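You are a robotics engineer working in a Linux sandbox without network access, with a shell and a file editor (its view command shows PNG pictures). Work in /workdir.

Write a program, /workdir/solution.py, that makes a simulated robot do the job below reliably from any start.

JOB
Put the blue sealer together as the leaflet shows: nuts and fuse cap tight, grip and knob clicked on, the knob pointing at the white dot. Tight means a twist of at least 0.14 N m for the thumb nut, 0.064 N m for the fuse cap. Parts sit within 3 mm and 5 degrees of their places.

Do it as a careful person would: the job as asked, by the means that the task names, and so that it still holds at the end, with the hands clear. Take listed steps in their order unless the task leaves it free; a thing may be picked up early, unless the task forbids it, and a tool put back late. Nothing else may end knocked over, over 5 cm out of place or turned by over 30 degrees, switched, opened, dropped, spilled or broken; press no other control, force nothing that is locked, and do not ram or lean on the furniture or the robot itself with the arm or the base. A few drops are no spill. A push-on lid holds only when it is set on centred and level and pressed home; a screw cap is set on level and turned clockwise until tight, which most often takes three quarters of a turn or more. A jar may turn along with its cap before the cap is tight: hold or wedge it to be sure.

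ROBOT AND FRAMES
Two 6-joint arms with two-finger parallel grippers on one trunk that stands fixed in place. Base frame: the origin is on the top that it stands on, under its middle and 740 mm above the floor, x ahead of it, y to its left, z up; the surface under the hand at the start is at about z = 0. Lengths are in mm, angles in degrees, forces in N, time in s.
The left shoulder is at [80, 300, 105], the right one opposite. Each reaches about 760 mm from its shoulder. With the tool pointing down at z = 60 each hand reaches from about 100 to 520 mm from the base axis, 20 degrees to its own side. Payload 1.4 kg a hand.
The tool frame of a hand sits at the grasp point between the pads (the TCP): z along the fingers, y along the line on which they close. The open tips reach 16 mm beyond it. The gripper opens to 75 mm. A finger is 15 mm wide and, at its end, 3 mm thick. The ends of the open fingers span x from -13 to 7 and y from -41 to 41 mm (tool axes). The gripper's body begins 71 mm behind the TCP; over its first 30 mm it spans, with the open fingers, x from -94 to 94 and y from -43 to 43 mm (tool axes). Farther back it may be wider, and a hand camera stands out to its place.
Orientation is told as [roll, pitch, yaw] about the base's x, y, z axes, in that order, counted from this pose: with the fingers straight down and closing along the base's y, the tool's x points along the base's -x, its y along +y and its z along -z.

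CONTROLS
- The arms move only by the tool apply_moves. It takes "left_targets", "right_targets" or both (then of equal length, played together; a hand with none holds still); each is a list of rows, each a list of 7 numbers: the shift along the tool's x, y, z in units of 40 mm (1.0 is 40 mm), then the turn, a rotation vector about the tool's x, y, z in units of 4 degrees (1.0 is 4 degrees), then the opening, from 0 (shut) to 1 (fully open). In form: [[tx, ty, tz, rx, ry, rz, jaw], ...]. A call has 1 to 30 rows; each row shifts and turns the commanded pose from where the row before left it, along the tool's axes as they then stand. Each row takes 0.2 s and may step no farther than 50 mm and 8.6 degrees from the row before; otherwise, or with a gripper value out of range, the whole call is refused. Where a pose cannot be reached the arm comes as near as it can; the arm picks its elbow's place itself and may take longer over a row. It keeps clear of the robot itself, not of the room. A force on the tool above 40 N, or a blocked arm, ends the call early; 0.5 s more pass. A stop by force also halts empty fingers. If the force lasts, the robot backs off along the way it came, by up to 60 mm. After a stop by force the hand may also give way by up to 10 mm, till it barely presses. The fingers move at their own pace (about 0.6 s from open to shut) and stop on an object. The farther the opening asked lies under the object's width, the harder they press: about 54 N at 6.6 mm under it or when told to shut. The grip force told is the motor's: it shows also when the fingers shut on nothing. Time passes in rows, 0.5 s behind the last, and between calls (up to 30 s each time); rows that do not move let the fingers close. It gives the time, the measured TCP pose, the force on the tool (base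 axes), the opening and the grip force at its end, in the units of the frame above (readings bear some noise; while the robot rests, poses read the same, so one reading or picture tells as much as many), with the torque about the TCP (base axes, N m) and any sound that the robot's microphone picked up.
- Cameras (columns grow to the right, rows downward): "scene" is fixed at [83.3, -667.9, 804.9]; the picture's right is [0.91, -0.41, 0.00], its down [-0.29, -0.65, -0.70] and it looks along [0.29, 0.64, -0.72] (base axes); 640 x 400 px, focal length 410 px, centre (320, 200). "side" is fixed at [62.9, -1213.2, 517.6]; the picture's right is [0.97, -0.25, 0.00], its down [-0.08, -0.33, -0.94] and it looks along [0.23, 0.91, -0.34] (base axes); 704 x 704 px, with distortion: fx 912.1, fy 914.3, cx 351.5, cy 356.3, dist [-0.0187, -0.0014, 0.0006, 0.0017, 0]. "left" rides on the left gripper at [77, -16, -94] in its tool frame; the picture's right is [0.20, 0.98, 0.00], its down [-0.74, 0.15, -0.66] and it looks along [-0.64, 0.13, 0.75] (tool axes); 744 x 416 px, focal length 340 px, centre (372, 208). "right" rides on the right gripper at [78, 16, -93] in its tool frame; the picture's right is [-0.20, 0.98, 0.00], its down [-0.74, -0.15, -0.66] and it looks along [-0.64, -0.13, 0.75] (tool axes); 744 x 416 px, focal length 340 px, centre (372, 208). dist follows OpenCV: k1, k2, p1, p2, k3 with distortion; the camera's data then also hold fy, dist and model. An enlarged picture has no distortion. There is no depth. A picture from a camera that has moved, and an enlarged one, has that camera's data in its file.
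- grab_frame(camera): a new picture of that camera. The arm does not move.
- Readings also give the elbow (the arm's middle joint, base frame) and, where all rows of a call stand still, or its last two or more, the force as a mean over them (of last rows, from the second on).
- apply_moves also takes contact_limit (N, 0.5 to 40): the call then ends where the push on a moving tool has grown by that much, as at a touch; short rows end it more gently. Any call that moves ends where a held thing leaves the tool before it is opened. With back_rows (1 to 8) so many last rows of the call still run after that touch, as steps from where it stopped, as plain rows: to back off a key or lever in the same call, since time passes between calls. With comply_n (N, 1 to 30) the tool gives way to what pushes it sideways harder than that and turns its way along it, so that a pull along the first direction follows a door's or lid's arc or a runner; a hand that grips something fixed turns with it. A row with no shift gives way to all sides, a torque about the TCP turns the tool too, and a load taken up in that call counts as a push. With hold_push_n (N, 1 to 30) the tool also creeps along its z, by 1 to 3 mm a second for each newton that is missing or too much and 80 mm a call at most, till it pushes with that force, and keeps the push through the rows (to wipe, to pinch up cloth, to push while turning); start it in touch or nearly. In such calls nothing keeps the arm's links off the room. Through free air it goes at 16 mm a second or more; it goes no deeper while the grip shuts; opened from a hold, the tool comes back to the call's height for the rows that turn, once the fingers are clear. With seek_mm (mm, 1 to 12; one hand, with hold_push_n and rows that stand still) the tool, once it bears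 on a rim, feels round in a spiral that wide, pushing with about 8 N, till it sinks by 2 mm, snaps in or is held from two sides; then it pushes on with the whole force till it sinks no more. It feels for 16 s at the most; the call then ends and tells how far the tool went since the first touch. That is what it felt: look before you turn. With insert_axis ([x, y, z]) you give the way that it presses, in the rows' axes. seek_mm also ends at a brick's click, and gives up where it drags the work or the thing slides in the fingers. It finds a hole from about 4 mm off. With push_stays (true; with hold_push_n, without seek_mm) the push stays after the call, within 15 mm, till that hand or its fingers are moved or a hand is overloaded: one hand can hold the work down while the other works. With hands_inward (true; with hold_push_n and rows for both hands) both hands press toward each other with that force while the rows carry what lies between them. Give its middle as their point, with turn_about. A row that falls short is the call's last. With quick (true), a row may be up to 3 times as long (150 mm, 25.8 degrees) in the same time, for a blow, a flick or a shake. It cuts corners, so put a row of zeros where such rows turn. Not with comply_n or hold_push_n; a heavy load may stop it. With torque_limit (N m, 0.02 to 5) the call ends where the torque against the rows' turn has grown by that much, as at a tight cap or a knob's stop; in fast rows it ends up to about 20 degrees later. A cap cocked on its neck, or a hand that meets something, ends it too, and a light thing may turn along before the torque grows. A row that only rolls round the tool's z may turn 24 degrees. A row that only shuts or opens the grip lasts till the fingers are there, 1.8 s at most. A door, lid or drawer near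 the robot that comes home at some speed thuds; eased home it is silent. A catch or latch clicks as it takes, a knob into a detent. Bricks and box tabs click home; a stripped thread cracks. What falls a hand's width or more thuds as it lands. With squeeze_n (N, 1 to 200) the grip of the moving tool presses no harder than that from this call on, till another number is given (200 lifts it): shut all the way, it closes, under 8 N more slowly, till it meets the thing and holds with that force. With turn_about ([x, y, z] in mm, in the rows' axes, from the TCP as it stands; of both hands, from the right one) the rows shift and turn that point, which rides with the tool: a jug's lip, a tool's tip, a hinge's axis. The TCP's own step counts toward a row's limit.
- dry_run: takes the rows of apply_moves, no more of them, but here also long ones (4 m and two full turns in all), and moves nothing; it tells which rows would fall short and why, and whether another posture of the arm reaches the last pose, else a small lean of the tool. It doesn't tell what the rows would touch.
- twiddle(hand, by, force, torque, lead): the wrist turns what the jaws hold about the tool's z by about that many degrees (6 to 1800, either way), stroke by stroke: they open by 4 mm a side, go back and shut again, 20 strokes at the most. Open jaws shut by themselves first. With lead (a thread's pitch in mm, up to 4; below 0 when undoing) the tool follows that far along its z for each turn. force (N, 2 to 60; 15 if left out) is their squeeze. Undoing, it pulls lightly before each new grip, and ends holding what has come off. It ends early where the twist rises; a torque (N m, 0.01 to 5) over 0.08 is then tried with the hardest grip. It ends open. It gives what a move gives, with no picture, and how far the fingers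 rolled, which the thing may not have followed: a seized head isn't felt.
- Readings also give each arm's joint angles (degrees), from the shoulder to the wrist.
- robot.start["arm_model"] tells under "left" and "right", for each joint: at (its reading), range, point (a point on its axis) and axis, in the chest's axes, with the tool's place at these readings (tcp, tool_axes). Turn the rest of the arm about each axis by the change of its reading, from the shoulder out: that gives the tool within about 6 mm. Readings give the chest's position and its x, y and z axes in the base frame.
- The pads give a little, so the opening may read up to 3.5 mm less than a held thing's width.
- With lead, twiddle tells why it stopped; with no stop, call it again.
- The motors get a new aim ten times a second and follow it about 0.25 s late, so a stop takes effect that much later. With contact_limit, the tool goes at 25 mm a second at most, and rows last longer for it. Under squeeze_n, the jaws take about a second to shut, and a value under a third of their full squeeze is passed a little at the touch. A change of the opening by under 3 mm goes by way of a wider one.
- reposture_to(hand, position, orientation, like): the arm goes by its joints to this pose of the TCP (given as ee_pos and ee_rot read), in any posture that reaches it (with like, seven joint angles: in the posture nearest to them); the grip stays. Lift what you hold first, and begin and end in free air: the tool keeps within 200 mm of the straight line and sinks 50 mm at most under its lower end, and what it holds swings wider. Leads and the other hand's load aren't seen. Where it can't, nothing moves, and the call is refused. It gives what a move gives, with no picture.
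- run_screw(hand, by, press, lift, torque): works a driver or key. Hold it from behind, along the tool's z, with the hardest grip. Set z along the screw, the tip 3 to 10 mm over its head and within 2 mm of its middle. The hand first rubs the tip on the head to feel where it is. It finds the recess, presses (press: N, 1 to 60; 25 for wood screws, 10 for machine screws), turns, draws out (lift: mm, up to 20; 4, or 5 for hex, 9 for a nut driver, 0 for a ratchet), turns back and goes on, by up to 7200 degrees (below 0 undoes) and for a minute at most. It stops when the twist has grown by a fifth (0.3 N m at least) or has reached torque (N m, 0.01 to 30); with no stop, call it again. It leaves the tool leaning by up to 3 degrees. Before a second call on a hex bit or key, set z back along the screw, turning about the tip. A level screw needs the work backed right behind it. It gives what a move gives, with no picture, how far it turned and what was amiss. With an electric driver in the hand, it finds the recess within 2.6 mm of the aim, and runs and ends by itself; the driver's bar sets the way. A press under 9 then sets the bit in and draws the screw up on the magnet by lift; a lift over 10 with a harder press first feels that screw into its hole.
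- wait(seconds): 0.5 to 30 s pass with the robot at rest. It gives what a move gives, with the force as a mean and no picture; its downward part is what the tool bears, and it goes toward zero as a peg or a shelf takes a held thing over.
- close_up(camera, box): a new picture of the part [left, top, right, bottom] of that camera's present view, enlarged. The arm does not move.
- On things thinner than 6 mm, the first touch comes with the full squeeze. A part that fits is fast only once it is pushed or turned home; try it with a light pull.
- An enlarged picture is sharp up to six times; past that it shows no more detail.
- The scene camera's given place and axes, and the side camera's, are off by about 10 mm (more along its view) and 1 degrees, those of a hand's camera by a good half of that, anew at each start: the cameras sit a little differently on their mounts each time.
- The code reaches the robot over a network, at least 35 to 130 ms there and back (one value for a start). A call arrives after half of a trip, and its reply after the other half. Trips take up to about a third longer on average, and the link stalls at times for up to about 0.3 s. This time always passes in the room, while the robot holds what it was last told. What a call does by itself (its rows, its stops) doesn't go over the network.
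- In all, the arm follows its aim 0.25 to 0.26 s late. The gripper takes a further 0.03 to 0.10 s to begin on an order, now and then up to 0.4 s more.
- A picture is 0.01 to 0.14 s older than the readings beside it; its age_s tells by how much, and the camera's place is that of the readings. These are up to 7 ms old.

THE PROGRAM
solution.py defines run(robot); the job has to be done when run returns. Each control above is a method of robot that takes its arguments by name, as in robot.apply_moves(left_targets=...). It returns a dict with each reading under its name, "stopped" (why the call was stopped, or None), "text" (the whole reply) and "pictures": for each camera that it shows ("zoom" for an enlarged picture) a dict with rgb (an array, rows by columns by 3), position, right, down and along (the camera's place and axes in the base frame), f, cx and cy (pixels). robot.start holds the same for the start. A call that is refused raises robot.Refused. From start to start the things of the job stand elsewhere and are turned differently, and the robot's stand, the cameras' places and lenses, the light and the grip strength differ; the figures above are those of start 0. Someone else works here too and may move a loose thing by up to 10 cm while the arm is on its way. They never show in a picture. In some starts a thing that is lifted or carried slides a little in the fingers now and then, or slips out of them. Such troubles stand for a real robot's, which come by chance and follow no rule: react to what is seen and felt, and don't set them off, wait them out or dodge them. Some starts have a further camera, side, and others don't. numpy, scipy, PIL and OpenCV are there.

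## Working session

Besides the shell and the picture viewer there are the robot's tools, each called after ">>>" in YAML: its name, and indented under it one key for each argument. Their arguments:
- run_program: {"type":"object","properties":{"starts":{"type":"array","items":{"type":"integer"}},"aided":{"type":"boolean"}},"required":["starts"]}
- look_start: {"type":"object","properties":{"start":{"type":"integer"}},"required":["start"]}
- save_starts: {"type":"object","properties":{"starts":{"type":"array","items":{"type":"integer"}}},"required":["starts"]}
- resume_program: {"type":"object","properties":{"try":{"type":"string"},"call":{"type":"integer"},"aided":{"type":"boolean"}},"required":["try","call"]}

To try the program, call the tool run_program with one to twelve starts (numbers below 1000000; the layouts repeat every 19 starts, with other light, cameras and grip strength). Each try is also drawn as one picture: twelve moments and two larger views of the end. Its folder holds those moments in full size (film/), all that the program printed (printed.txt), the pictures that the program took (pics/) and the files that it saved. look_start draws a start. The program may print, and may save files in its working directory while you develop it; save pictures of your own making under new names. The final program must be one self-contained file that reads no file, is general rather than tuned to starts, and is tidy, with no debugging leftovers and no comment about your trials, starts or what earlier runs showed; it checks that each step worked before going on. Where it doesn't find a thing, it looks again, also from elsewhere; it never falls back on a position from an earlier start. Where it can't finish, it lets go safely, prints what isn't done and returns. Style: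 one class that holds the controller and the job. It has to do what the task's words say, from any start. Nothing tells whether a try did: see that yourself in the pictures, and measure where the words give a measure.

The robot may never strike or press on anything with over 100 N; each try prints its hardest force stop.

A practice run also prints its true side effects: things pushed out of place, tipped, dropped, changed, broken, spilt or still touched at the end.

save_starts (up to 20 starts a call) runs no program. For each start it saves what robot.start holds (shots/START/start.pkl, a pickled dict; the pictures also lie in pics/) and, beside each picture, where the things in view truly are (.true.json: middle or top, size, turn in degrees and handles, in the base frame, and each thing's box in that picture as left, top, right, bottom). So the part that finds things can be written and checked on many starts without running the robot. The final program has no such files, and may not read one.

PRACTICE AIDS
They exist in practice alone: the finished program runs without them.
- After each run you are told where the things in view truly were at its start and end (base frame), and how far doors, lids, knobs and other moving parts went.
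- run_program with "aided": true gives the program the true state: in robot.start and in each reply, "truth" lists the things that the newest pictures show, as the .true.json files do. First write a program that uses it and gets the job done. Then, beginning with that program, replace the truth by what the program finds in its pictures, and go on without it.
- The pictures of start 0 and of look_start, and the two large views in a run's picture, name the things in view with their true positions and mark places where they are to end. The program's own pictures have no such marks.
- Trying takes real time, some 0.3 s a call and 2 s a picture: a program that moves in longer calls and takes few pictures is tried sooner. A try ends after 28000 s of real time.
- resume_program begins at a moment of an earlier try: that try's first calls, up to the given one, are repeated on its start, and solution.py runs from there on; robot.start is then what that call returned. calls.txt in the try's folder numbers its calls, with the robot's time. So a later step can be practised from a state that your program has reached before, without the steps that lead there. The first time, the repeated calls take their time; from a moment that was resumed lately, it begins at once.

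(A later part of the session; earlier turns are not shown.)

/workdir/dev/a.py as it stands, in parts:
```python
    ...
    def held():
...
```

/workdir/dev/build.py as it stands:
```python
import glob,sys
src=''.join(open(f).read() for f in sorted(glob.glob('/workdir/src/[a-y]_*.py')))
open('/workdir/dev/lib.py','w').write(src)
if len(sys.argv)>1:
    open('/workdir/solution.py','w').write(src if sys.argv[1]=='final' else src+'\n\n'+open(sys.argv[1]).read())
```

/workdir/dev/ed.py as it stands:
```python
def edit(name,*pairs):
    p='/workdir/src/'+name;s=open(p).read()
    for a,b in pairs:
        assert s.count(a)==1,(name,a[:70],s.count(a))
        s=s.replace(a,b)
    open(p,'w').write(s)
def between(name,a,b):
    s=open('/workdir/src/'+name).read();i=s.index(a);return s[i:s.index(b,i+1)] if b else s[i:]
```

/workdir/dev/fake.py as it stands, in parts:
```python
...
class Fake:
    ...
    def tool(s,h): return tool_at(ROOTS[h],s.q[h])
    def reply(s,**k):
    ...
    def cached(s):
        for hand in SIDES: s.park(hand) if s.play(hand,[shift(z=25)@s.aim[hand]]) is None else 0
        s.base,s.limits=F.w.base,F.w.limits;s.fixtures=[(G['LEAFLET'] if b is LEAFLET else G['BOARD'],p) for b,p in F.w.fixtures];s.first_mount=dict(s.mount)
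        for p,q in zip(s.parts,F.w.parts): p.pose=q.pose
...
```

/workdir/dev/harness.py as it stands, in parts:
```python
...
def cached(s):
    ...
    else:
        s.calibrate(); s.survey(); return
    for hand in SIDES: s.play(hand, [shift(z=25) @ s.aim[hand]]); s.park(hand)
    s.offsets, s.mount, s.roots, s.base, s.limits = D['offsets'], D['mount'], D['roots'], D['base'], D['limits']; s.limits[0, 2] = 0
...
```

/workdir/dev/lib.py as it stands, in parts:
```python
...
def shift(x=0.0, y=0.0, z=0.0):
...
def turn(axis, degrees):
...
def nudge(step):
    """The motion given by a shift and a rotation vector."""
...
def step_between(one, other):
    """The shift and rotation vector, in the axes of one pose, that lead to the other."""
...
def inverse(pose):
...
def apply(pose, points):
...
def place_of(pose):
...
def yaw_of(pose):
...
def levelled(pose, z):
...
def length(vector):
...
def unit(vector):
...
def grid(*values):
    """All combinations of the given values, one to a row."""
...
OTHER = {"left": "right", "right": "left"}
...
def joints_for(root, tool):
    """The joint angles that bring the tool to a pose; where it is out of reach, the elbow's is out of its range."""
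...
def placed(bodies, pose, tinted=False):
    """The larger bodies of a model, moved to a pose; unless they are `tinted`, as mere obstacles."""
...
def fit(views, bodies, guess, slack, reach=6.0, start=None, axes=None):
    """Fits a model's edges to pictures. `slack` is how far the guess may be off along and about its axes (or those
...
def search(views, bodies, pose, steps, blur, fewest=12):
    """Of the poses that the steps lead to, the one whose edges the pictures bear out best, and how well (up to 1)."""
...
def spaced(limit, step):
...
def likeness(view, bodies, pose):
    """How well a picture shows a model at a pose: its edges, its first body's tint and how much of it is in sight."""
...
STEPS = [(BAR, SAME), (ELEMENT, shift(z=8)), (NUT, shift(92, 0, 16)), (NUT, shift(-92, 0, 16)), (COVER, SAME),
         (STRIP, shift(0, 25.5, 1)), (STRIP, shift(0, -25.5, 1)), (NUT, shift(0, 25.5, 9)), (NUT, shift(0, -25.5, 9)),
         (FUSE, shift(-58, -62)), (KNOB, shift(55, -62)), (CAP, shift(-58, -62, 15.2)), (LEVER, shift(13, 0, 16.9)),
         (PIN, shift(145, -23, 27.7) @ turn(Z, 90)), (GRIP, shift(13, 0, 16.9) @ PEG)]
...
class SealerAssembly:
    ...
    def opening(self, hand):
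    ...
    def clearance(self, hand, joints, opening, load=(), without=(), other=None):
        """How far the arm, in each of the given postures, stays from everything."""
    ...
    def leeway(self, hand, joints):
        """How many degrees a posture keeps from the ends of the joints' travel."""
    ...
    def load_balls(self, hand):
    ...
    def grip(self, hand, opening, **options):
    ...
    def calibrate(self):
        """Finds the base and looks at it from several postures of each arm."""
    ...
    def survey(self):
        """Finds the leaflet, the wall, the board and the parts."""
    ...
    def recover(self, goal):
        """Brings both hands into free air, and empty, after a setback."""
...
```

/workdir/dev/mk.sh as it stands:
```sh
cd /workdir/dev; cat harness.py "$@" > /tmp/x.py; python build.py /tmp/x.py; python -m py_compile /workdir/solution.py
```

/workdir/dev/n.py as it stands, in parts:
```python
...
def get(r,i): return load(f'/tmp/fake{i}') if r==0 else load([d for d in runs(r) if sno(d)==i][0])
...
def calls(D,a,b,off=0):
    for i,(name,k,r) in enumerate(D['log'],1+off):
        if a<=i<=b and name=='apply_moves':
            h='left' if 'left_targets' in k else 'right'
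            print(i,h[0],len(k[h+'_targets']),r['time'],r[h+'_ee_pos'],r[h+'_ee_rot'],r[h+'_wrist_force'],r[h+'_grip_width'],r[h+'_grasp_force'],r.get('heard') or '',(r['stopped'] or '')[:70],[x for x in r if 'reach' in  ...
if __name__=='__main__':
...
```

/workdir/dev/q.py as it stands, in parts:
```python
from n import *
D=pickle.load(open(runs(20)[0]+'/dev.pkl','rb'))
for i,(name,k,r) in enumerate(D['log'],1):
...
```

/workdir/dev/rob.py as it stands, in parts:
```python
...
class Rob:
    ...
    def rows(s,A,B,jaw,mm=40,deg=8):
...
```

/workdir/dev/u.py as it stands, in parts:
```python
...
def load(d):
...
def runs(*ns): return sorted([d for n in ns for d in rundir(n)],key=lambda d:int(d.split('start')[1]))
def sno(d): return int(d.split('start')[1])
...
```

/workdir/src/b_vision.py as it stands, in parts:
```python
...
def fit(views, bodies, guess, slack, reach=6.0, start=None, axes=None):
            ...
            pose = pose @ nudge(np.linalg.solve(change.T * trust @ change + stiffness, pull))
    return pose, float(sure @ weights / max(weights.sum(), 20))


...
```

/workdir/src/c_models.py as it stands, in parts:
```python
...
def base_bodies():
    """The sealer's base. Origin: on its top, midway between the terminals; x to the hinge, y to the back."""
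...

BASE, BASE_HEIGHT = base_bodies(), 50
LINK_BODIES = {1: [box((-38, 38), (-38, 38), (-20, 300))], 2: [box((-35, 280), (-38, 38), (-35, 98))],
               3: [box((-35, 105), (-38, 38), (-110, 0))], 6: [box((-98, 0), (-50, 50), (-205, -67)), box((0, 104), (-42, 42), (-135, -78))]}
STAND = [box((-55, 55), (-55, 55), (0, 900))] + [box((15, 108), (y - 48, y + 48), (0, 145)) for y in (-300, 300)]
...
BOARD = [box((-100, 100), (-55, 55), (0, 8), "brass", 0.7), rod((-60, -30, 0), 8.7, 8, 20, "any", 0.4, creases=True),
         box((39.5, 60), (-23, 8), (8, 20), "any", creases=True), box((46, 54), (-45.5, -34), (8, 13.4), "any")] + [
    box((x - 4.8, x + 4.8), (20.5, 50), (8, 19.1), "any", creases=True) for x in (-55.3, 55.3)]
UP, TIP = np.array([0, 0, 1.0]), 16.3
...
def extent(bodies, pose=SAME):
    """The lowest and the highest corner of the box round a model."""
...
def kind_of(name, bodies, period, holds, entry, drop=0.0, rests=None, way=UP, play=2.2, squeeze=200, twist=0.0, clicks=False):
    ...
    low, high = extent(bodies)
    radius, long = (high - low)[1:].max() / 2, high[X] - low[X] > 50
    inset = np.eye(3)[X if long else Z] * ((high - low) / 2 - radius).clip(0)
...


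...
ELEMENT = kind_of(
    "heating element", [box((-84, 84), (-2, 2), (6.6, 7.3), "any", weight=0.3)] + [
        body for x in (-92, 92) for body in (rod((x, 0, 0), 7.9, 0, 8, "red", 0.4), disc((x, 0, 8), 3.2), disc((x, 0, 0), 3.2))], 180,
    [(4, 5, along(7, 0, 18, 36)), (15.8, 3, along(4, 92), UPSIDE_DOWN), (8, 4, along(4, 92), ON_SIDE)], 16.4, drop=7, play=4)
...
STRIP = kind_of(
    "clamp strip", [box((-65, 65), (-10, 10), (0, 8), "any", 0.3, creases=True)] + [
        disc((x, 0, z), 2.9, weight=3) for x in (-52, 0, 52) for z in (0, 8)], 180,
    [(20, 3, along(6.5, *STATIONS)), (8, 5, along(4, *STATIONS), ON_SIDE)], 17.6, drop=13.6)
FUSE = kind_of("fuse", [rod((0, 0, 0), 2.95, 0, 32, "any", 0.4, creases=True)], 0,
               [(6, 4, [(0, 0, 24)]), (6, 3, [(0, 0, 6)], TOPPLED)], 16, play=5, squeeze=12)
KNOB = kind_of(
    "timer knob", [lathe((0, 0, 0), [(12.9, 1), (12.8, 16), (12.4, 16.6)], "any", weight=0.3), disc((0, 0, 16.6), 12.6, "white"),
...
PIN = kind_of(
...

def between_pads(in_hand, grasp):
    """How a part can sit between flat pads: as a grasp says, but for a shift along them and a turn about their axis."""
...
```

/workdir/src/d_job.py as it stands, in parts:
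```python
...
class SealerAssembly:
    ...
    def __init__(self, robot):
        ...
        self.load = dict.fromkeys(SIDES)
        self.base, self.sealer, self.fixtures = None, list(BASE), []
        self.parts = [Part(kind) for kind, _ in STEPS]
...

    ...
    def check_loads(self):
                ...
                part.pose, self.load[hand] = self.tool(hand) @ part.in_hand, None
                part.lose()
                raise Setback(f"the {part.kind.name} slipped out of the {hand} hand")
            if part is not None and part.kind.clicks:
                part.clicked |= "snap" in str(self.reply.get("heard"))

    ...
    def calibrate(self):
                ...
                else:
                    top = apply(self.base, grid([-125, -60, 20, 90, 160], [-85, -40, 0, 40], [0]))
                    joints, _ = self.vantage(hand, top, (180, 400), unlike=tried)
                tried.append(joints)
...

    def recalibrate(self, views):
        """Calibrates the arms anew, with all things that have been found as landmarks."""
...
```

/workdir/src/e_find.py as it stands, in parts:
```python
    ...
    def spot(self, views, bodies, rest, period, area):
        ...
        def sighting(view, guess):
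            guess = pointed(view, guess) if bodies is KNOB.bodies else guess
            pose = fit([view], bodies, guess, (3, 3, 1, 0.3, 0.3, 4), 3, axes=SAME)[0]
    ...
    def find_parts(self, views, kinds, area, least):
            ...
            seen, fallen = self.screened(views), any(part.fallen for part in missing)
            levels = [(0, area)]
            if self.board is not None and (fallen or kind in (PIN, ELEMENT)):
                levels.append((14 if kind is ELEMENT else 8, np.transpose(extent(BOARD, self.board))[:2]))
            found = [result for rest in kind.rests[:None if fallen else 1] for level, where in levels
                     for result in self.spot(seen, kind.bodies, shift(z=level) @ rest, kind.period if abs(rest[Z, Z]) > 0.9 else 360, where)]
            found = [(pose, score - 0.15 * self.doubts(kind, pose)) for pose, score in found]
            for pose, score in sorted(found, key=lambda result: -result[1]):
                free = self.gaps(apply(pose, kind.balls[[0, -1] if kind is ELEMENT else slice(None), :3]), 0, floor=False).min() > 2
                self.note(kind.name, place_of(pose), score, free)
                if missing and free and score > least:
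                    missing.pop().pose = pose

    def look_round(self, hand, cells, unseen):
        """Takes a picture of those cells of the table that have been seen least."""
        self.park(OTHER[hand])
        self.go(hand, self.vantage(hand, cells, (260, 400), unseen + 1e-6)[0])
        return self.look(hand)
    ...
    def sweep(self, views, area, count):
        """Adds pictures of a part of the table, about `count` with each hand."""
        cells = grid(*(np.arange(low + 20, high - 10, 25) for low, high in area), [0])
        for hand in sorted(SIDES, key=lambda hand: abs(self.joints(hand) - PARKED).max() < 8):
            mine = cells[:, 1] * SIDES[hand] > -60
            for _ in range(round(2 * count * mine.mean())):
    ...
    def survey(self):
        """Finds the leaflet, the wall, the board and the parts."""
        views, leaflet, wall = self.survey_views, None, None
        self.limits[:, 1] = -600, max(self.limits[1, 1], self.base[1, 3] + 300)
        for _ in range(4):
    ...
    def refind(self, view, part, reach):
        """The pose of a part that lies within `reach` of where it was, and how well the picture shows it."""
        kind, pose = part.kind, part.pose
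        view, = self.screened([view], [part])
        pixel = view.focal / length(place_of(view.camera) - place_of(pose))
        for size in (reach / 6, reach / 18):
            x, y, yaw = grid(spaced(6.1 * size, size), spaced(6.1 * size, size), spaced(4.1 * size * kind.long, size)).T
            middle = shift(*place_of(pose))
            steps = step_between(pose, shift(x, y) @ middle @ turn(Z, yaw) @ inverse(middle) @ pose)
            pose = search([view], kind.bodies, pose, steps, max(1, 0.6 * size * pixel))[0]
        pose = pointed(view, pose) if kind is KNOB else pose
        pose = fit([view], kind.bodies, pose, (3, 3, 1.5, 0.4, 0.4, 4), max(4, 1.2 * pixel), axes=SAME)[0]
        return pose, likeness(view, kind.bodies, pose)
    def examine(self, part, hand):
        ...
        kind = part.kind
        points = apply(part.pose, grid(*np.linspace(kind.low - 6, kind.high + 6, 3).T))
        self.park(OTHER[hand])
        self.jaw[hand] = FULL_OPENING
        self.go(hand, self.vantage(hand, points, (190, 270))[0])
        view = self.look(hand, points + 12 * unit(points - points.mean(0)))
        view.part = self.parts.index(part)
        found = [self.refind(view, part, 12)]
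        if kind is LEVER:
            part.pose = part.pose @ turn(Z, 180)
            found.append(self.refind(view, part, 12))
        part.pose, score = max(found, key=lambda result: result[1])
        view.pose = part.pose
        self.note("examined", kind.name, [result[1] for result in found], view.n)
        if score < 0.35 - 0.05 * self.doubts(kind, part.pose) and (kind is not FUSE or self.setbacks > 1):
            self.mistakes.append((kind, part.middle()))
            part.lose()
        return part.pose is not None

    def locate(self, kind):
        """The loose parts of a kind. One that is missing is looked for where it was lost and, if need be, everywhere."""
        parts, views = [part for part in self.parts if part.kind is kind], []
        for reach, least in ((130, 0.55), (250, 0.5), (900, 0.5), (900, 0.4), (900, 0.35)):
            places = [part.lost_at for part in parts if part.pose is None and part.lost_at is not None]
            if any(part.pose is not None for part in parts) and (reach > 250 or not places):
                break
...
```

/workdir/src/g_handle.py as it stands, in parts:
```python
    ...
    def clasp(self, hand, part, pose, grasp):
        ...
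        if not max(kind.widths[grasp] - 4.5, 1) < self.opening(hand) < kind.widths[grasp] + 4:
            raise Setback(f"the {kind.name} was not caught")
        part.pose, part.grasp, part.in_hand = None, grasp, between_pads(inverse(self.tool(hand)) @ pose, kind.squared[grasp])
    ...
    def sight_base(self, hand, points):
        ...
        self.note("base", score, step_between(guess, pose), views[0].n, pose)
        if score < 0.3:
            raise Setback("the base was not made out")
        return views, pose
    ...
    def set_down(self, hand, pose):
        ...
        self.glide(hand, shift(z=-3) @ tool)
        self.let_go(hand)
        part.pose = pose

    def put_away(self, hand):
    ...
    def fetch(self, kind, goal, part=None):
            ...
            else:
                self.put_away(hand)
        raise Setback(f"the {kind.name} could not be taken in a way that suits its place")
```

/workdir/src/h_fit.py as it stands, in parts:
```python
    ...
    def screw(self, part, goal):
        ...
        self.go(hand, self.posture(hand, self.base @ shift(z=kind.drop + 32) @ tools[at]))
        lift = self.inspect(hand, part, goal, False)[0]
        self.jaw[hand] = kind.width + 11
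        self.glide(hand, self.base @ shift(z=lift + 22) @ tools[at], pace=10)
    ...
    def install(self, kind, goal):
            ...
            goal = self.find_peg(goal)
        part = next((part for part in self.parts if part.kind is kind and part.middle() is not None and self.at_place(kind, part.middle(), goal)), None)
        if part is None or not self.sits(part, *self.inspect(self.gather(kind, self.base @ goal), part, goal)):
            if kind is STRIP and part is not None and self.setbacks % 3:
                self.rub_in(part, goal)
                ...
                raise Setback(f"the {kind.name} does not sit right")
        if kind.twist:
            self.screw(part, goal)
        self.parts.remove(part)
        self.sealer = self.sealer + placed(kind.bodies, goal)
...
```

View /workdir/pics/s.png

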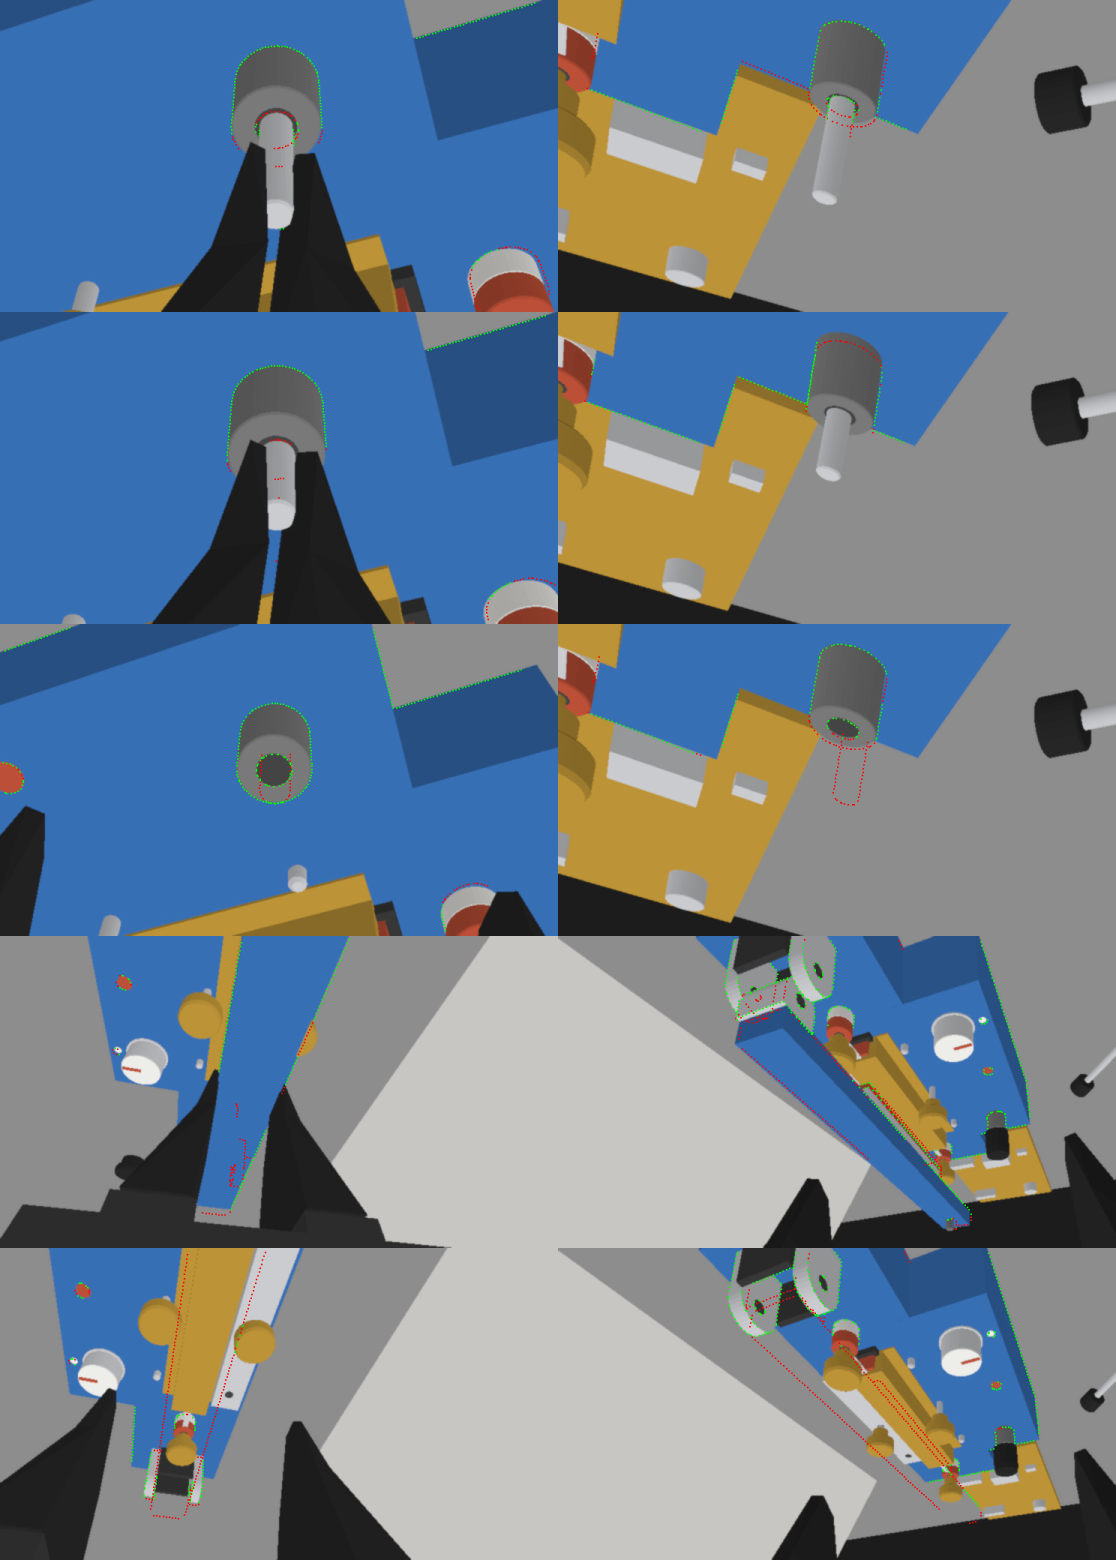

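```bash
cd /workdir/dev; export OMP_NUM_THREADS=1; python - <<'E'
from ed import *
edit('b_vision.py',("max(weights.sum(), 20))","max(weights.sum(), 60))"))
from n import *
for r in range(9,21):
  for d in runs(r):
    try: D=pickle.load(open(d+'/dev.pkl','rb'))
    except Exception as e: continue
    L=D['log'];held={}
    for i,(name,k,rp) in enumerate(L):
        if name!='apply_moves': continue
        h='left' if k.get('left_targets') else 'right';rows=k[h+'_targets']
        w=rp[h+'_grip_width']
        if rows[-1][6]==0 and w>2 and h not in held: held[h]=(i,np.array(rp[h+'_ee_pos']),w,rp['time'])
        elif h in held and rows[-1][6]==0 and w<1:
            a=held.pop(h);print(r,sno(d),'call',i+1,h,'w',a[2],'from',a[1],'at',np.array(rp[h+'_ee_pos']),'dt',round(rp['time']-a[3],1),'base',place_of(D['base'])[:2] if D['base'] is not None else None,(rp['stopped'] or '')[:60],rp.get('heard'))
        elif h in held and rows[-1][6]>0: held.pop(h)
E
cat /workdir/runs/020_start16/printed.txt | head -30; ls /workdir/runs/020_start16
```

```text
15 3 call 164 left w 20.2 from [288.3  29.3  34. ] at [373.8 179.1 231. ] dt 5.9 base [435.5 338.2] stopped in row 9 (left hand): the held thing left the tool;  thud
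17 0 call 68 right w 20.9 from [356.3 -36.2  93.6] at [372.  -40.2  95.4] dt 6.2 base [357.7  57. ] stopped in row 28 (right hand): the held thing left the tool None
20 0 call 94 left w 2.9 from [378.5 324.4  33.7] at [352.9  45.   92.9] dt 30.9 base [357.7  57.6] stopped in row 6 (left hand): the held thing left the tool;  None
20 0 call 162 right w 18.6 from [ 469.4 -301.6   20.5] at [443.  -70.8  98. ] dt 5.2 base [357.7  57.6] stopped in row 8 (right hand): the held thing left the tool; None
20 10 call 209 left w 27.6 from [192.3 220.3  39.9] at [190.9 222.6  83.9] dt 2.6 base [413.9 238.8]  None
strip cover [-0.2  0.4]
fuse [-2.2  0.6]
timer knob [-0.8  0.6]
fuse cap [2.9 0.2]
pressure arm SETBACK the left arm was stopped: out of reach
hinge pin [0.5 0.9]
palm grip SETBACK the palm grip is not to be seen in its place
sim 413 cpu 51 real 648 {'apply_moves': 422, 'close_up': 85, 'grab_frame': 86} calls 357
calls.txt
dev.pkl
film
film.png
pics
printed.txt
solution.py
```

```bash
cd /workdir/dev; export OMP_NUM_THREADS=1; python - <<'E'
from ed import *
edit('c_models.py',('''def between_pads(''','''def jostled(views, kind, pose, blur, shifts, turns):
    """The best of the poses that come from shifting a part and turning it about its middle, and its score."""
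    pivot = shift(*apply(pose, kind.middle)[0])
    motions = nudge(np.c_[np.repeat(shifts, len(turns), 0), np.tile(turns, (len(shifts), 1))])
    return search(views, kind.bodies, pose, step_between(pose, pivot @ motions @ inverse(pivot) @ pose), max(blur, 1))


def centred(kind, pose, middle):
    return shift(*middle - apply(pose, kind.middle)[0]) @ pose


def identify(views, kind, guess):
    """How a part lies that may have come to rest in any way, from a picture from above and one from aside.
    Gives its pose and how well they show it."""
    middle, eye = apply(guess, kind.middle)[0], place_of(views[0].camera)
    pixel, found = views[0].focal / length(eye - middle), []
    for rest in kind.rests:
        yaws = yaw_of(guess) + np.array([0, 180]) if kind.long else np.arange(0, 360, 360 if abs(rest[Z, Z]) > 0.9 else 15)
        shifts = grid(spaced(14, 2), spaced(14, 2), spaced(20, 20)) @ np.array([(1, 0, 0), (0, 1, 0), unit(eye - middle)])
        coarse = [jostled(views[:1], kind, centred(kind, turn(Z, yaw) @ rest, middle), 1.2 * pixel, shifts, np.outer(spaced(6 * kind.long, 1.5), UP))
                  for yaw in yaws]
        for pose, _ in sorted(coarse, key=lambda result: -result[1])[:2]:
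            sight, across = unit(eye - apply(pose, kind.middle)[0]), unit(np.cross(UP, pose[:3, X if kind.long else Z] + 1e-3))
            pose = jostled(views, kind, pose, 1.5 * pixel, np.outer(spaced(40, 2), sight), np.outer(spaced(36 * kind.long, 2), across))[0]
            for size in (2, 1):
                pose = jostled(views, kind, pose, 0.7 * size * pixel, grid(*[spaced(size, size)] * 3), np.zeros((1, 3)))[0]
                pose = fit(views, kind.bodies, pose, (4, 4, 4, 8, 8, 8), max(4, size * pixel))[0]
            pose = pointed(views[0], pose) if kind is KNOB and pose[Z, Z] > 0.9 else pose
            fits = [fit([view], kind.bodies, pose, (1.5, 1.5, 1.5, 1, 1, 1), max(4, pixel))[0] for view in views]
            found.append((fits[0], np.mean([likeness(view, kind.bodies, seen) for view, seen in zip(views, fits)])))
    pose, score = max(found, key=lambda result: result[1])
    return settled(kind, pose, eye), score


def settled(kind, pose, eye):
    """The pose, moved along the line of sight and laid flat if that is nearly how it would rest on the table."""
    middle, rest = apply(pose, kind.middle)[0], max(kind.rests, key=lambda rest: rest[Z, :3] @ pose[Z, :3])
    if not kind.long and abs(pose[Z, Z]) < 0.7:
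        pose, rest = pose @ turn(Z, np.degrees(np.arctan2(-pose[Z, Y], -pose[Z, X]))), kind.rests[-1]
    flat = turn(Z, yaw_of(pose @ inverse(rest))) @ rest
    height = apply(flat, kind.middle)[0, Z]
    if abs(middle[Z] - height) > 8 or length(step_between(flat, pose)[3 + kind.long:]) > (5 if kind.long else 25):
        return pose
    return centred(kind, flat, middle + (eye - middle) * (height - middle[Z]) / (eye - middle)[Z])


def between_pads('''))
edit('e_find.py',
(between('e_find.py','        kind, pose = part.kind, part.pose\n        view, =','        pose = pointed(view, pose) if kind is KNOB else pose'),
'''        kind, pose = part.kind, part.pose
        view, = self.screened([view], [part])
        pixel = view.focal / length(place_of(view.camera) - place_of(pose))
        for size in (reach / 6, reach / 18):
            shifts, turns = grid(spaced(6.1 * size, size), spaced(6.1 * size, size), [0]), np.outer(spaced(4.1 * size * kind.long, size), UP)
            pose = jostled([view], kind, pose, 0.6 * size * pixel, shifts, turns)[0]
'''),
("pose = pointed(view, pose) if kind is KNOB else pose\n        pose = fit","pose = pointed(view, pose) if kind is KNOB and pose[Z, Z] > 0.9 else pose\n        pose = fit"),
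("guess = pointed(view, guess) if bodies is KNOB.bodies else guess","guess = pointed(view, guess) if bodies is KNOB.bodies and guess[Z, Z] > 0.9 else guess"),
(between('e_find.py','            levels = [(0, area)]','    def look_round'),
'''            levels = [(0, area)]
            if self.board is not None and (fallen or kind in (PIN, ELEMENT)):
                levels.append((14 if kind is ELEMENT else 8, np.transpose(extent(BOARD, self.board))[:2]))
            if fallen:
                levels += [(level, np.transpose(extent(BASE, self.base))[:2] + [-margin, margin])
                           for level, margin in [(BASE_HEIGHT, 15), (BASE_HEIGHT + 14, 15)] + [(BASE_HEIGHT / 2, 70)] * kind.long]
            found = [result for rest in kind.rests[:None if fallen else 1] for level, where in levels
                     for result in self.spot(seen, kind.bodies, shift(z=level) @ rest, kind.period if abs(rest[Z, Z]) > 0.9 else 360, where)]
            found = [(pose, score - 0.15 * self.doubts(kind, pose)) for pose, score in found]
            for pose, score in sorted(found, key=lambda result: -result[1]):
                room = self.gaps(apply(pose, kind.balls[[0, -1] if kind is ELEMENT else slice(None), :3]), 0, floor=False).min()
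                self.note(kind.name, place_of(pose), score, room, pose[Z, :3])
                if missing and room > (-3 if fallen else 2) and score > least:
                    missing.pop().pose = pose

'''),
('''        cells = grid(*(np.arange(low + 20, high - 10, 25) for low, high in area), [0])
''','''        cells = grid(*(np.arange(low + 20, high - 10, 25) for low, high in area), [0])
        cells[(self.gaps(cells + 25 * UP, 0, self.parts, floor=False) < 0) & (length(cells - place_of(self.base)) < 185), Z] = BASE_HEIGHT
'''),
("        views, leaflet, wall = self.survey_views, None, None\n","        views, self.fixtures = self.survey_views, []\n"),
(between('e_find.py','        points = apply(part.pose, grid(*np.linspace(kind.low - 6','    def locate('),
'''        points = apply(part.pose, grid(*np.linspace(kind.low - 6, kind.high + 6, 3).T))
        framed = points + (25 if part.fallen else 12) * unit(points - points.mean(0))
        self.park(OTHER[hand])
        self.jaw[hand] = FULL_OPENING
        self.go(hand, self.vantage(hand, points, (190, 270))[0])
        views = [self.look(hand, framed)]
        if part.fallen:
            self.go(hand, self.vantage(hand, points, (190, 300), eye=place_of(views[0].camera))[0])
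            views.append(self.look(hand, framed))
            self.note("guess", kind.name, part.pose, [v.n for v in views], self.base)
            found = [identify(self.screened(views, [part]), kind, part.pose)]
        else:
            found = [self.refind(views[0], part, 12)]
            if kind is LEVER:
                part.pose = part.pose @ turn(Z, 180)
                found.append(self.refind(views[0], part, 12))
        part.pose, score = max(found, key=lambda result: result[1])
        self.note("examined", kind.name, [result[1] for result in found], [v.n for v in views], part.pose, part.middle(), part.pose[Z, :3])
        if score < 0.35 - 0.05 * self.doubts(kind, part.pose) and (kind is not FUSE or part.fallen or self.setbacks > 1):
            self.mistakes.append((kind, part.middle()))
            part.lose()
        return part.pose is not None

'''),
("((130, 0.55), (250, 0.5), (900, 0.5), (900, 0.4), (900, 0.35))","((130, 0.5), (160, 0.4), (250, 0.4), (900, 0.45), (900, 0.4), (900, 0.3))"),
)
edit('d_job.py',
("self.base, self.sealer, self.fixtures = None, list(BASE), []","self.base, self.base_lost, self.sealer, self.fixtures = None, False, list(BASE), []"),
('''                    top = apply(self.base, grid([-125, -60, 20, 90, 160], [-85, -40, 0, 40], [0]))
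                    joints, _ = self.vantage(hand, top, (180, 400), unlike=tried)''','''                    joints, _ = self.vantage(hand, apply(self.base, BASE_TOP), (180, 400), unlike=tried)'''),
('''    def recalibrate(''','''    def relocate_base(self):
        """Looks for the base anew, for it may have been moved."""
        hand = self.nearest(place_of(self.base))
        self.park(OTHER[hand])
        self.go(hand, self.vantage(hand, apply(self.base, BASE_TOP), (280, 420))[0])
        pose = self.locate_base(self.look(hand))
        if pose is None:
            raise Setback("the base was not found")
        self.base, self.base_lost = levelled(pose, BASE_HEIGHT), False

    def recalibrate('''))
edit('c_models.py',("BASE, BASE_HEIGHT = base_bodies(), 50\n","BASE, BASE_HEIGHT = base_bodies(), 50\nBASE_TOP = grid([-125, -60, 20, 90, 160], [-85, -40, 0, 40], [0])\n"))
edit('g_handle.py',
('''        if score < 0.3:
            raise Setback("the base was not made out")''','''        self.base_lost = score < 0.4
        if self.base_lost:
            raise Setback("the base was not made out")'''),
('''            part.lose()
            raise Setback(f"the {kind.name} is not to be seen in its place")
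''','''            part.lose()
            return np.inf, np.inf
'''),
('''            raise Setback(f"the {kind.name} was not caught")''','''            self.mistakes.append((kind, apply(pose, kind.middle)[0]))
            if part.pose is not None:
                part.lose()
            raise Setback(f"the {kind.name} was not caught")'''),
('''        self.let_go(hand)
        part.pose = pose
''','''        self.let_go(hand)
        part.pose, part.fallen = pose, part.fallen and part.kind.rough[part.grasp]
'''),
)
edit('h_fit.py',
('''        part = next((part for part in self.parts if part.kind is kind and part.middle() is not None and self.at_place(kind, part.middle(), goal)), None)
''','''        part = next((part for part in self.parts if part.kind is kind and part.middle() is not None
                     and length(part.middle() - apply(self.base @ goal, kind.middle)[0]) < kind.entry + 25), None)
'''),
("if kind is STRIP and part is not None and self.setbacks % 3:","if kind is STRIP and part is not None and part.pose is not None and self.setbacks % 3:"),
('''        if kind.twist:
            self.screw(part, goal)
''','''        if kind.twist and self.inspect(self.screw(part, goal), part, goal, False)[0] > 2.5 + self.setbacks / 2:
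            raise Setback(f"the {kind.name} is not down on its seat")
'''),
('''        lift = self.inspect(hand, part, goal, False)[0]
''','''        lift = min(self.inspect(hand, part, goal, False)[0], kind.drop + 1)
'''),
('''                self.put_away(hand)

    def persist''','''                self.put_away(hand)
        if self.base_lost:
            self.relocate_base()

    def persist'''),
)
E
python build.py; python - <<'E'
from n import *
for d in runs(20):
    D=pickle.load(open(d+'/dev.pkl','rb'))
    print(sno(d),'base',np.percentile([n[3] for n in D['notes'] if n[2]=='base'],[0,5,20,50]).round(2).tolist(),'inspect',[(n[3].split()[-1],round(n[4],2)) for n in D['notes'] if n[2]=='inspect'])
E
```

```text
0 base [0.49, 0.73, 0.83, 0.86] inspect [('bar', 0.96), ('cover', 0.75), ('strip', 0.87), ('nut', 0.85), ('nut', 0.9), ('nut', 0.81)]
3 base [0.64, 0.8, 0.82, 0.87] inspect [('cover', 0.79), ('strip', 0.91), ('strip', 0.91), ('nut', 0.87), ('nut', 0.87), ('nut', 0.83)]
5 base [0.6, 0.64, 0.79, 0.86] inspect [('cover', 0.77), ('fuse', 0.82), ('knob', 0.6), ('cap', 0.57), ('cap', 0.52), ('cap', 0.5)]
10 base [0.74, 0.8, 0.84, 0.88] inspect [('fuse', 0.87), ('knob', 0.72), ('cap', 0.6), ('cap', 0.53), ('cap', 0.47)]
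13 base [0.52, 0.78, 0.82, 0.88] inspect [('bar', 0.98), ('element', 0.93), ('cover', 0.89), ('strip', 0.92), ('strip', 0.87), ('nut', 0.86), ('nut', 0.92), ('nut', 0.85)]
16 base [0.7, 0.78, 0.84, 0.89] inspect [('cover', 0.88), ('fuse', 0.87), ('knob', 0.76), ('cap', 0.57), ('cap', 0.55), ('cap', 0.48), ('pin', 0.55), ('grip', 0.13)]
```

```bash
cd /workdir/dev; export OMP_NUM_THREADS=1; python - <<'E'
from ed import *
edit('g_handle.py',('''        if score < 0.3:
            part.lose()''','''        if score < 0.35:
            part.lose()'''))
s=open('harness.py').read()
s=s.replace("        s.calibrate(); s.survey(); return\n","        s.number = -1; s.calibrate(); s.survey(); return\n    s.number = int(f.split('/')[-1][:-4])\n")
open('harness.py','w').write(s)
s=open('fake.py').read()
s=s.replace("        s.base,s.limits=F.w.base","        s.number=int(sys.argv[1]);s.base,s.limits=F.w.base")
open('fake.py','w').write(s)
E
cat > drops.py <<'E'
def dropping(s, plan):
    """plan: {step index: 't' or 'b'}; the load is let fall on the way once"""
    insert = s.insert; rng = np.random.default_rng(s.number + 100)
    def f(hand, goal):
        where = plan.pop(s.step, None)
        if where:
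            part = s.load[hand]; there = s.tool_for(hand, goal, 0)
            for _ in range(300):
                if where == 'b': t = shift(*rng.normal(size=2) * 14, part.kind.entry + rng.uniform(8, 30)) @ there
                else:
                    t = s.tool(hand).copy(); t[:3, 3] += np.r_[(place_of(there) - place_of(t))[:2] * rng.uniform(0, .7) + rng.normal(size=2) * 25, rng.uniform(15, 60)]
                    if s.gaps(place_of(t)[None] * [1, 1, 0], 0, s.parts, False)[0] < 10: continue
                t = t @ nudge([0, 0, 0, *rng.normal(size=3) * (5 if where == 'b' else 16)]); j = joints_for(s.roots[hand], t)
                if s.leeway(hand, j) > 6 and s.clearance(hand, j, s.opening(hand) + 10, s.load_balls(hand))[0] > 5: break
            s.go(hand, j); w = s.opening(hand); s.grip(hand, w + 12); s.note('dropped', part.kind.name, where, place_of(s.tool(hand))); s.grip(hand, 0)
        return insert(hand, goal)
    s.insert = f
def steps(s, which, tries=4):
    for s.step in which:
        kind, goal = STEPS[s.step]; t = time.process_time()
        ok = s.persist(lambda: s.install(kind, goal), goal, tries)
        print('==', kind.name, ok, round(s.reply['time']), round(time.process_time() - t), flush=True)
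        if not ok: s.setbacks = 0; s.persist(lambda: s.recover(goal), goal, 1)
E
cat > x10.py <<'E'
DROPS = {8: {0: 't', 1: 't', 2: 'b', 4: 'b'}, 12: {2: 't', 3: 't', 4: 't', 5: 't', 6: 'b'}, 13: {9: 't', 10: 't', 11: 't', 12: 't'},
         15: {9: 'b', 10: 'b', 11: 'b', 12: 'b'}, 17: {0: 'b', 1: 'b', 2: 't', 13: 't'}, 10: {2: 't', 10: 't', 11: 't', 13: 'b', 14: 't'}}
def experiment(s):
    cached(s)
    if s.number in DROPS:
        plan = dict(DROPS[s.number]); dropping(s, plan); screw = s.screw
        s.screw = lambda part, goal: (_ for _ in ()).throw(StopIteration)
        install = s.install
        def f(kind, goal):
            try: install(kind, goal)
            except StopIteration:
                part = min((p for p in s.parts if p.kind is kind and p.pose is not None), key=lambda p: length(p.middle() - place_of(s.base @ goal)))
                s.parts.remove(part); s.sealer = s.sealer + placed(kind.bodies, shift(z=kind.drop) @ goal)
        s.install = f
        which = set(plan) | ({4, 12} if 13 in plan or 12 in plan else set())
        steps(s, sorted(which), 3)
    else:
        steps(s, [4, 9, 10, 11, 12, 13, 14] if s.number >= 0 else [4, 5, 6, 7, 12, 13, 14], 3)
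E
sh mk.sh drops.py x10.py; (timeout 570 python fake.py 13 > /tmp/a.txt 2>&1 & timeout 570 python fake.py 12 > /tmp/b.txt 2>&1; wait); cat /tmp/a.txt /tmp/b.txt
```

```text
== strip cover True 42 11
Traceback (most recent call last):
  File "/workdir/solution.py", line 2043, in run
    try: experiment(s)
         ~~~~~~~~~~^^^
  File "/workdir/solution.py", line 2097, in experiment
    steps(s, sorted(which), 3)
    ~~~~~^^^^^^^^^^^^^^^^^^^^^
  File "/workdir/solution.py", line 2079, in steps
    ok = s.persist(lambda: s.install(kind, goal), goal, tries)
  File "/workdir/solution.py", line 1968, in persist
    action()
    ~~~~~~^^
  File "/workdir/solution.py", line 2079, in <lambda>
    ok = s.persist(lambda: s.install(kind, goal), goal, tries)
                           ~~~~~~~~~^^^^^^^^^^^^
  File "/workdir/solution.py", line 2091, in f
    try: install(kind, goal)
         ~~~~~~~^^^^^^^^^^^^
  File "/workdir/solution.py", line 1931, in install
    hand, goal = self.fetch(kind, goal, part)
                 ~~~~~~~~~~^^^^^^^^^^^^^^^^^^
  File "/workdir/solution.py", line 1728, in fetch
    parts = self.locate(kind) if part is None or part.pose is None else [part]
            ~~~~~~~~~~~^^^^^^
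  File "/workdir/solution.py", line 1328, in locate
    self.find_parts(views, [kind], area, least)
    ~~~~~~~~~~~~~~~^^^^^^^^^^^^^^^^^^^^^^^^^^^^
  File "/workdir/solution.py", line 1217, in find_parts
    for level, margin in [(BASE_HEIGHT, 15), (BASE_HEIGHT + 14, 15)] + [(BASE_HEIGHT / 2, 70)] * kind.long]
                                                                       ~~~~~~~~~~~~~~~~~~~~~~~~^~~~~~~~~~~
TypeError: can't multiply sequence by non-int of type 'numpy.bool'
Setback: the fuse slipped out of the left hand
sim 63 cpu 14 real 13 {'apply_moves': 1, 'close_up': 2, 'grab_frame': 2} calls 71
Traceback (most recent call last):
  File "/workdir/solution.py", line 2043, in run
    try: experiment(s)
         ~~~~~~~~~~^^^
  File "/workdir/solution.py", line 2097, in experiment
    steps(s, sorted(which), 3)
    ~~~~~^^^^^^^^^^^^^^^^^^^^^
  File "/workdir/solution.py", line 2079, in steps
    ok = s.persist(lambda: s.install(kind, goal), goal, tries)
  File "/workdir/solution.py", line 1968, in persist
    action()
    ~~~~~~^^
  File "/workdir/solution.py", line 2079, in <lambda>
    ok = s.persist(lambda: s.install(kind, goal), goal, tries)
                           ~~~~~~~~~^^^^^^^^^^^^
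  File "/workdir/solution.py", line 2091, in f
    try: install(kind, goal)
         ~~~~~~~^^^^^^^^^^^^
  File "/workdir/solution.py", line 1931, in install
    hand, goal = self.fetch(kind, goal, part)
                 ~~~~~~~~~~^^^^^^^^^^^^^^^^^^
  File "/workdir/solution.py", line 1728, in fetch
    parts = self.locate(kind) if part is None or part.pose is None else [part]
            ~~~~~~~~~~~^^^^^^
  File "/workdir/solution.py", line 1328, in locate
    self.find_parts(views, [kind], area, least)
    ~~~~~~~~~~~~~~~^^^^^^^^^^^^^^^^^^^^^^^^^^^^
  File "/workdir/solution.py", line 1217, in find_parts
    for level, margin in [(BASE_HEIGHT, 15), (BASE_HEIGHT + 14, 15)] + [(BASE_HEIGHT / 2, 70)] * kind.long]
                                                                       ~~~~~~~~~~~~~~~~~~~~~~~~^~~~~~~~~~~
TypeError: can't multiply sequence by non-int of type 'numpy.bool'
Setback: the thumb nut slipped out of the left hand
sim 37 cpu 7 real 6 {'apply_moves': 1, 'close_up': 0, 'grab_frame': 1} calls 28
```

```bash
cd /workdir/dev; export OMP_NUM_THREADS=1; python - <<'E'
from ed import *
edit('c_models.py',("radius, long = (high - low)[1:].max() / 2, high[X] - low[X] > 50","radius, long = (high - low)[1:].max() / 2, bool(high[X] - low[X] > 50)"))
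E
sh mk.sh drops.py x10.py; (timeout 570 python fake.py 13 > /tmp/a.txt 2>&1 & timeout 570 python fake.py 12 > /tmp/b.txt 2>&1; wait); cut -c1-160 /tmp/a.txt /tmp/b.txt | grep -v '^ *[~^]*$' | tail -60
```

```text
== strip cover True 42 15
Setback: the fuse slipped out of the left hand
Setback: the fuse was not caught
Setback: the fuse was not caught
== fuse False 97 18
Setback: the timer knob slipped out of the right hand
== timer knob True 167 26
Setback: the fuse cap slipped out of the left hand
== fuse cap True 267 33
Setback: the pressure arm slipped out of the left hand
== pressure arm True 343 27
sim 343 cpu 120 real 121 {'apply_moves': 5, 'close_up': 10, 'grab_frame': 10} calls 318
Setback: the thumb nut slipped out of the left hand
== thumb nut True 72 30
Setback: the thumb nut slipped out of the left hand
== thumb nut True 137 25
Setback: the strip cover slipped out of the left hand
== strip cover True 207 23
Setback: the clamp strip slipped out of the left hand
== clamp strip True 283 24
Setback: the clamp strip slipped out of the left hand
Setback: the clamp strip can't be reached
Setback: the clamp strip was not caught
== clamp strip False 554 181
sim 557 cpu 283 real 286 {'apply_moves': 10, 'close_up': 13, 'grab_frame': 13} calls 453
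```

```bash
cd /workdir/dev; export OMP_NUM_THREADS=1; python n.py 0 13 40 110| cut -c1-170 | grep -v 'miss\|arr' | head -40;  python n.py 0 12 | awk '/dropped clamp strip b/,0' | cut -c1-170 | grep -v 'miss\|arr' | head -50
```

```text
44 37 load strip cover 0.83 [-0.9 -0.1  1.8  0.1 -0.5  0. ] [0.59, 0.73]
53 42 inspect strip cover 0.8 [ 0.3 -0.5 -0.5 -1.2 -0.   0.1] [0.73, 0.87]
56 46 examined fuse [0.51] [322.8 461.5  24.7] [-0. -0.  1.]
56 46 plan fuse left 0.91 True False 1.0 False
58 48 before fuse 0.63 [-1.9 -1.1 -0.3  0.1  0.2 -0.5] 58
61 53 table 8.46
62 53 gripped fuse 5 [-0. -0. -0. -0. -0. -0.]
66 58 dropped fuse t [245.5 287.6 116.4]
67 59 setback Setback('the fuse slipped out of the left hand')
75 70 guess fuse
75 70 examined fuse [0.52] [418.2 265.6  83.5] [-1.   0.   0.1]
75 70 plan fuse left 8.25 True False 0.78 False
77 73 before fuse 0.38 [ 0.3 -1.   8.9  2.3 -0.6 -0.2] 77
80 77 table 79.45
81 78 gripped fuse 0.0 [-0.1 -0.1  0.2  0.   0.   0. ]
81 78 setback Setback('the fuse was not caught')
89 89 guess fuse
89 89 examined fuse [0.56] [420.8 289.2  76.9] [-1.  -0.  -0.1]
89 89 plan fuse left 9.39 True False 0.72 False
91 92 before fuse 0.47 [ 0.9 -1.6 -6.9  1.3  0.   0.1] 91
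94 96 table 72.43
95 97 gripped fuse 0.0 [ 0.  0. -0.  0. -0.  0.]
95 97 setback Setback('the fuse was not caught')
98 103 examined timer knob [0.95] [ 473.2 -101.     8.2] [ 0. -0.  1.]
98 103 plan timer knob right 2.26 True False 0.94 False
100 107 before timer knob 0.93 [-0.2  0.1  0.1  0.1  0.2  0.1] 100
104 113 table -0.0 -0.12
108 118 gripped timer knob 25 [ 1.5  2.1  4.6 -0.4  0.6  0.3]
308 336 dropped clamp strip b [378.4 269.7 105.5]
309 337 setback Setback('the clamp strip slipped out of the left hand')
317 348 guess clamp strip
317 348 examined clamp strip [0.0] [445.7 243.6  46. ] [0. 0. 1.]
325 356 guess clamp strip
325 356 examined clamp strip [0.59] [448.5 245.3  55.6] [ 0.  -0.2  1. ]
339 379 guess clamp strip
339 379 examined clamp strip [0.61] [449.1 245.   55.4] [ 0. -0.  1.]
354 403 guess clamp strip
354 403 examined clamp strip [0.55] [448.7 245.3  55.2] [0.  0.2 1. ]
368 426 guess clamp strip
368 426 examined clamp strip [0.87] [449.1 245.3  55.2] [-0. -0.  1.]
387 459 guess clamp strip
387 459 examined clamp strip [0.85] [449.2 245.2  55.1] [-0.  0.  1.]
402 484 guess clamp strip
402 484 examined clamp strip [0.47] [338.1 241.8   8.3] [ 0.1  1.  -0.3]
402 484 setback Setback("the clamp strip can't be reached")
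406 491 guess clamp strip
406 491 examined clamp strip [0.28] [343.2 248.1   4. ] [0. 0. 1.]
418 507 guess clamp strip
418 507 examined clamp strip [0.3] [451.1 296.5  58. ] [ 0. -0.  1.]
426 516 guess clamp strip
426 516 examined clamp strip [0.4] [404.  247.4  62.2] [ 0.  1. -0.]
444 546 guess clamp strip
444 546 examined clamp strip [0.36] [449.5 266.8  70.3] [ 0.  -0.4  0.9]
444 546 plan clamp strip left 14.5 False False 0.97 True
446 550 before clamp strip 0.3 [ 5.7 -6.3  2.9 -0.  -0.1  0.1] 446
449 553 table 62.19
450 554 gripped clamp strip 0.0 [ 0.1  0.  -0.  -0.   0.  -0. ]
450 554 setback Setback('the clamp strip was not caught')
```

```bash
cd /workdir/dev; export OMP_NUM_THREADS=1; python - <<'E'
s=open('drops.py').read()
s=s[:s.index('def steps')]+'''class Enough(Exception): pass
def steps(s, which, tries=4, most=280):
    look = s.look
    def f(*a, **k):
        if s.reply['time'] > s.until: raise Enough
        return look(*a, **k)
    s.look = f
    for s.step in which:
        kind, goal = STEPS[s.step]; t = time.process_time(); s.until = s.reply['time'] + most
        try: ok = s.persist(lambda: s.install(kind, goal), goal, tries)
        except Enough: ok = None
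        except Exception: traceback.print_exc(); ok = None
        print('==', kind.name, ok, round(s.reply['time']), round(time.process_time() - t), flush=True)
        s.until = 1e9; s.note('done', kind.name, ok)
        if not ok: s.setbacks = 0; s.persist(lambda: s.recover(goal), goal, 1)
'''
open('drops.py','w').write(s)
s=open('x10.py').read()
s=s.replace("steps(s, sorted(which), 3)","steps(s, sorted(which), 3, 230)")
open('x10.py','w').write(s)
E
sh mk.sh drops.py x10.py
```

```text
(no output)
```

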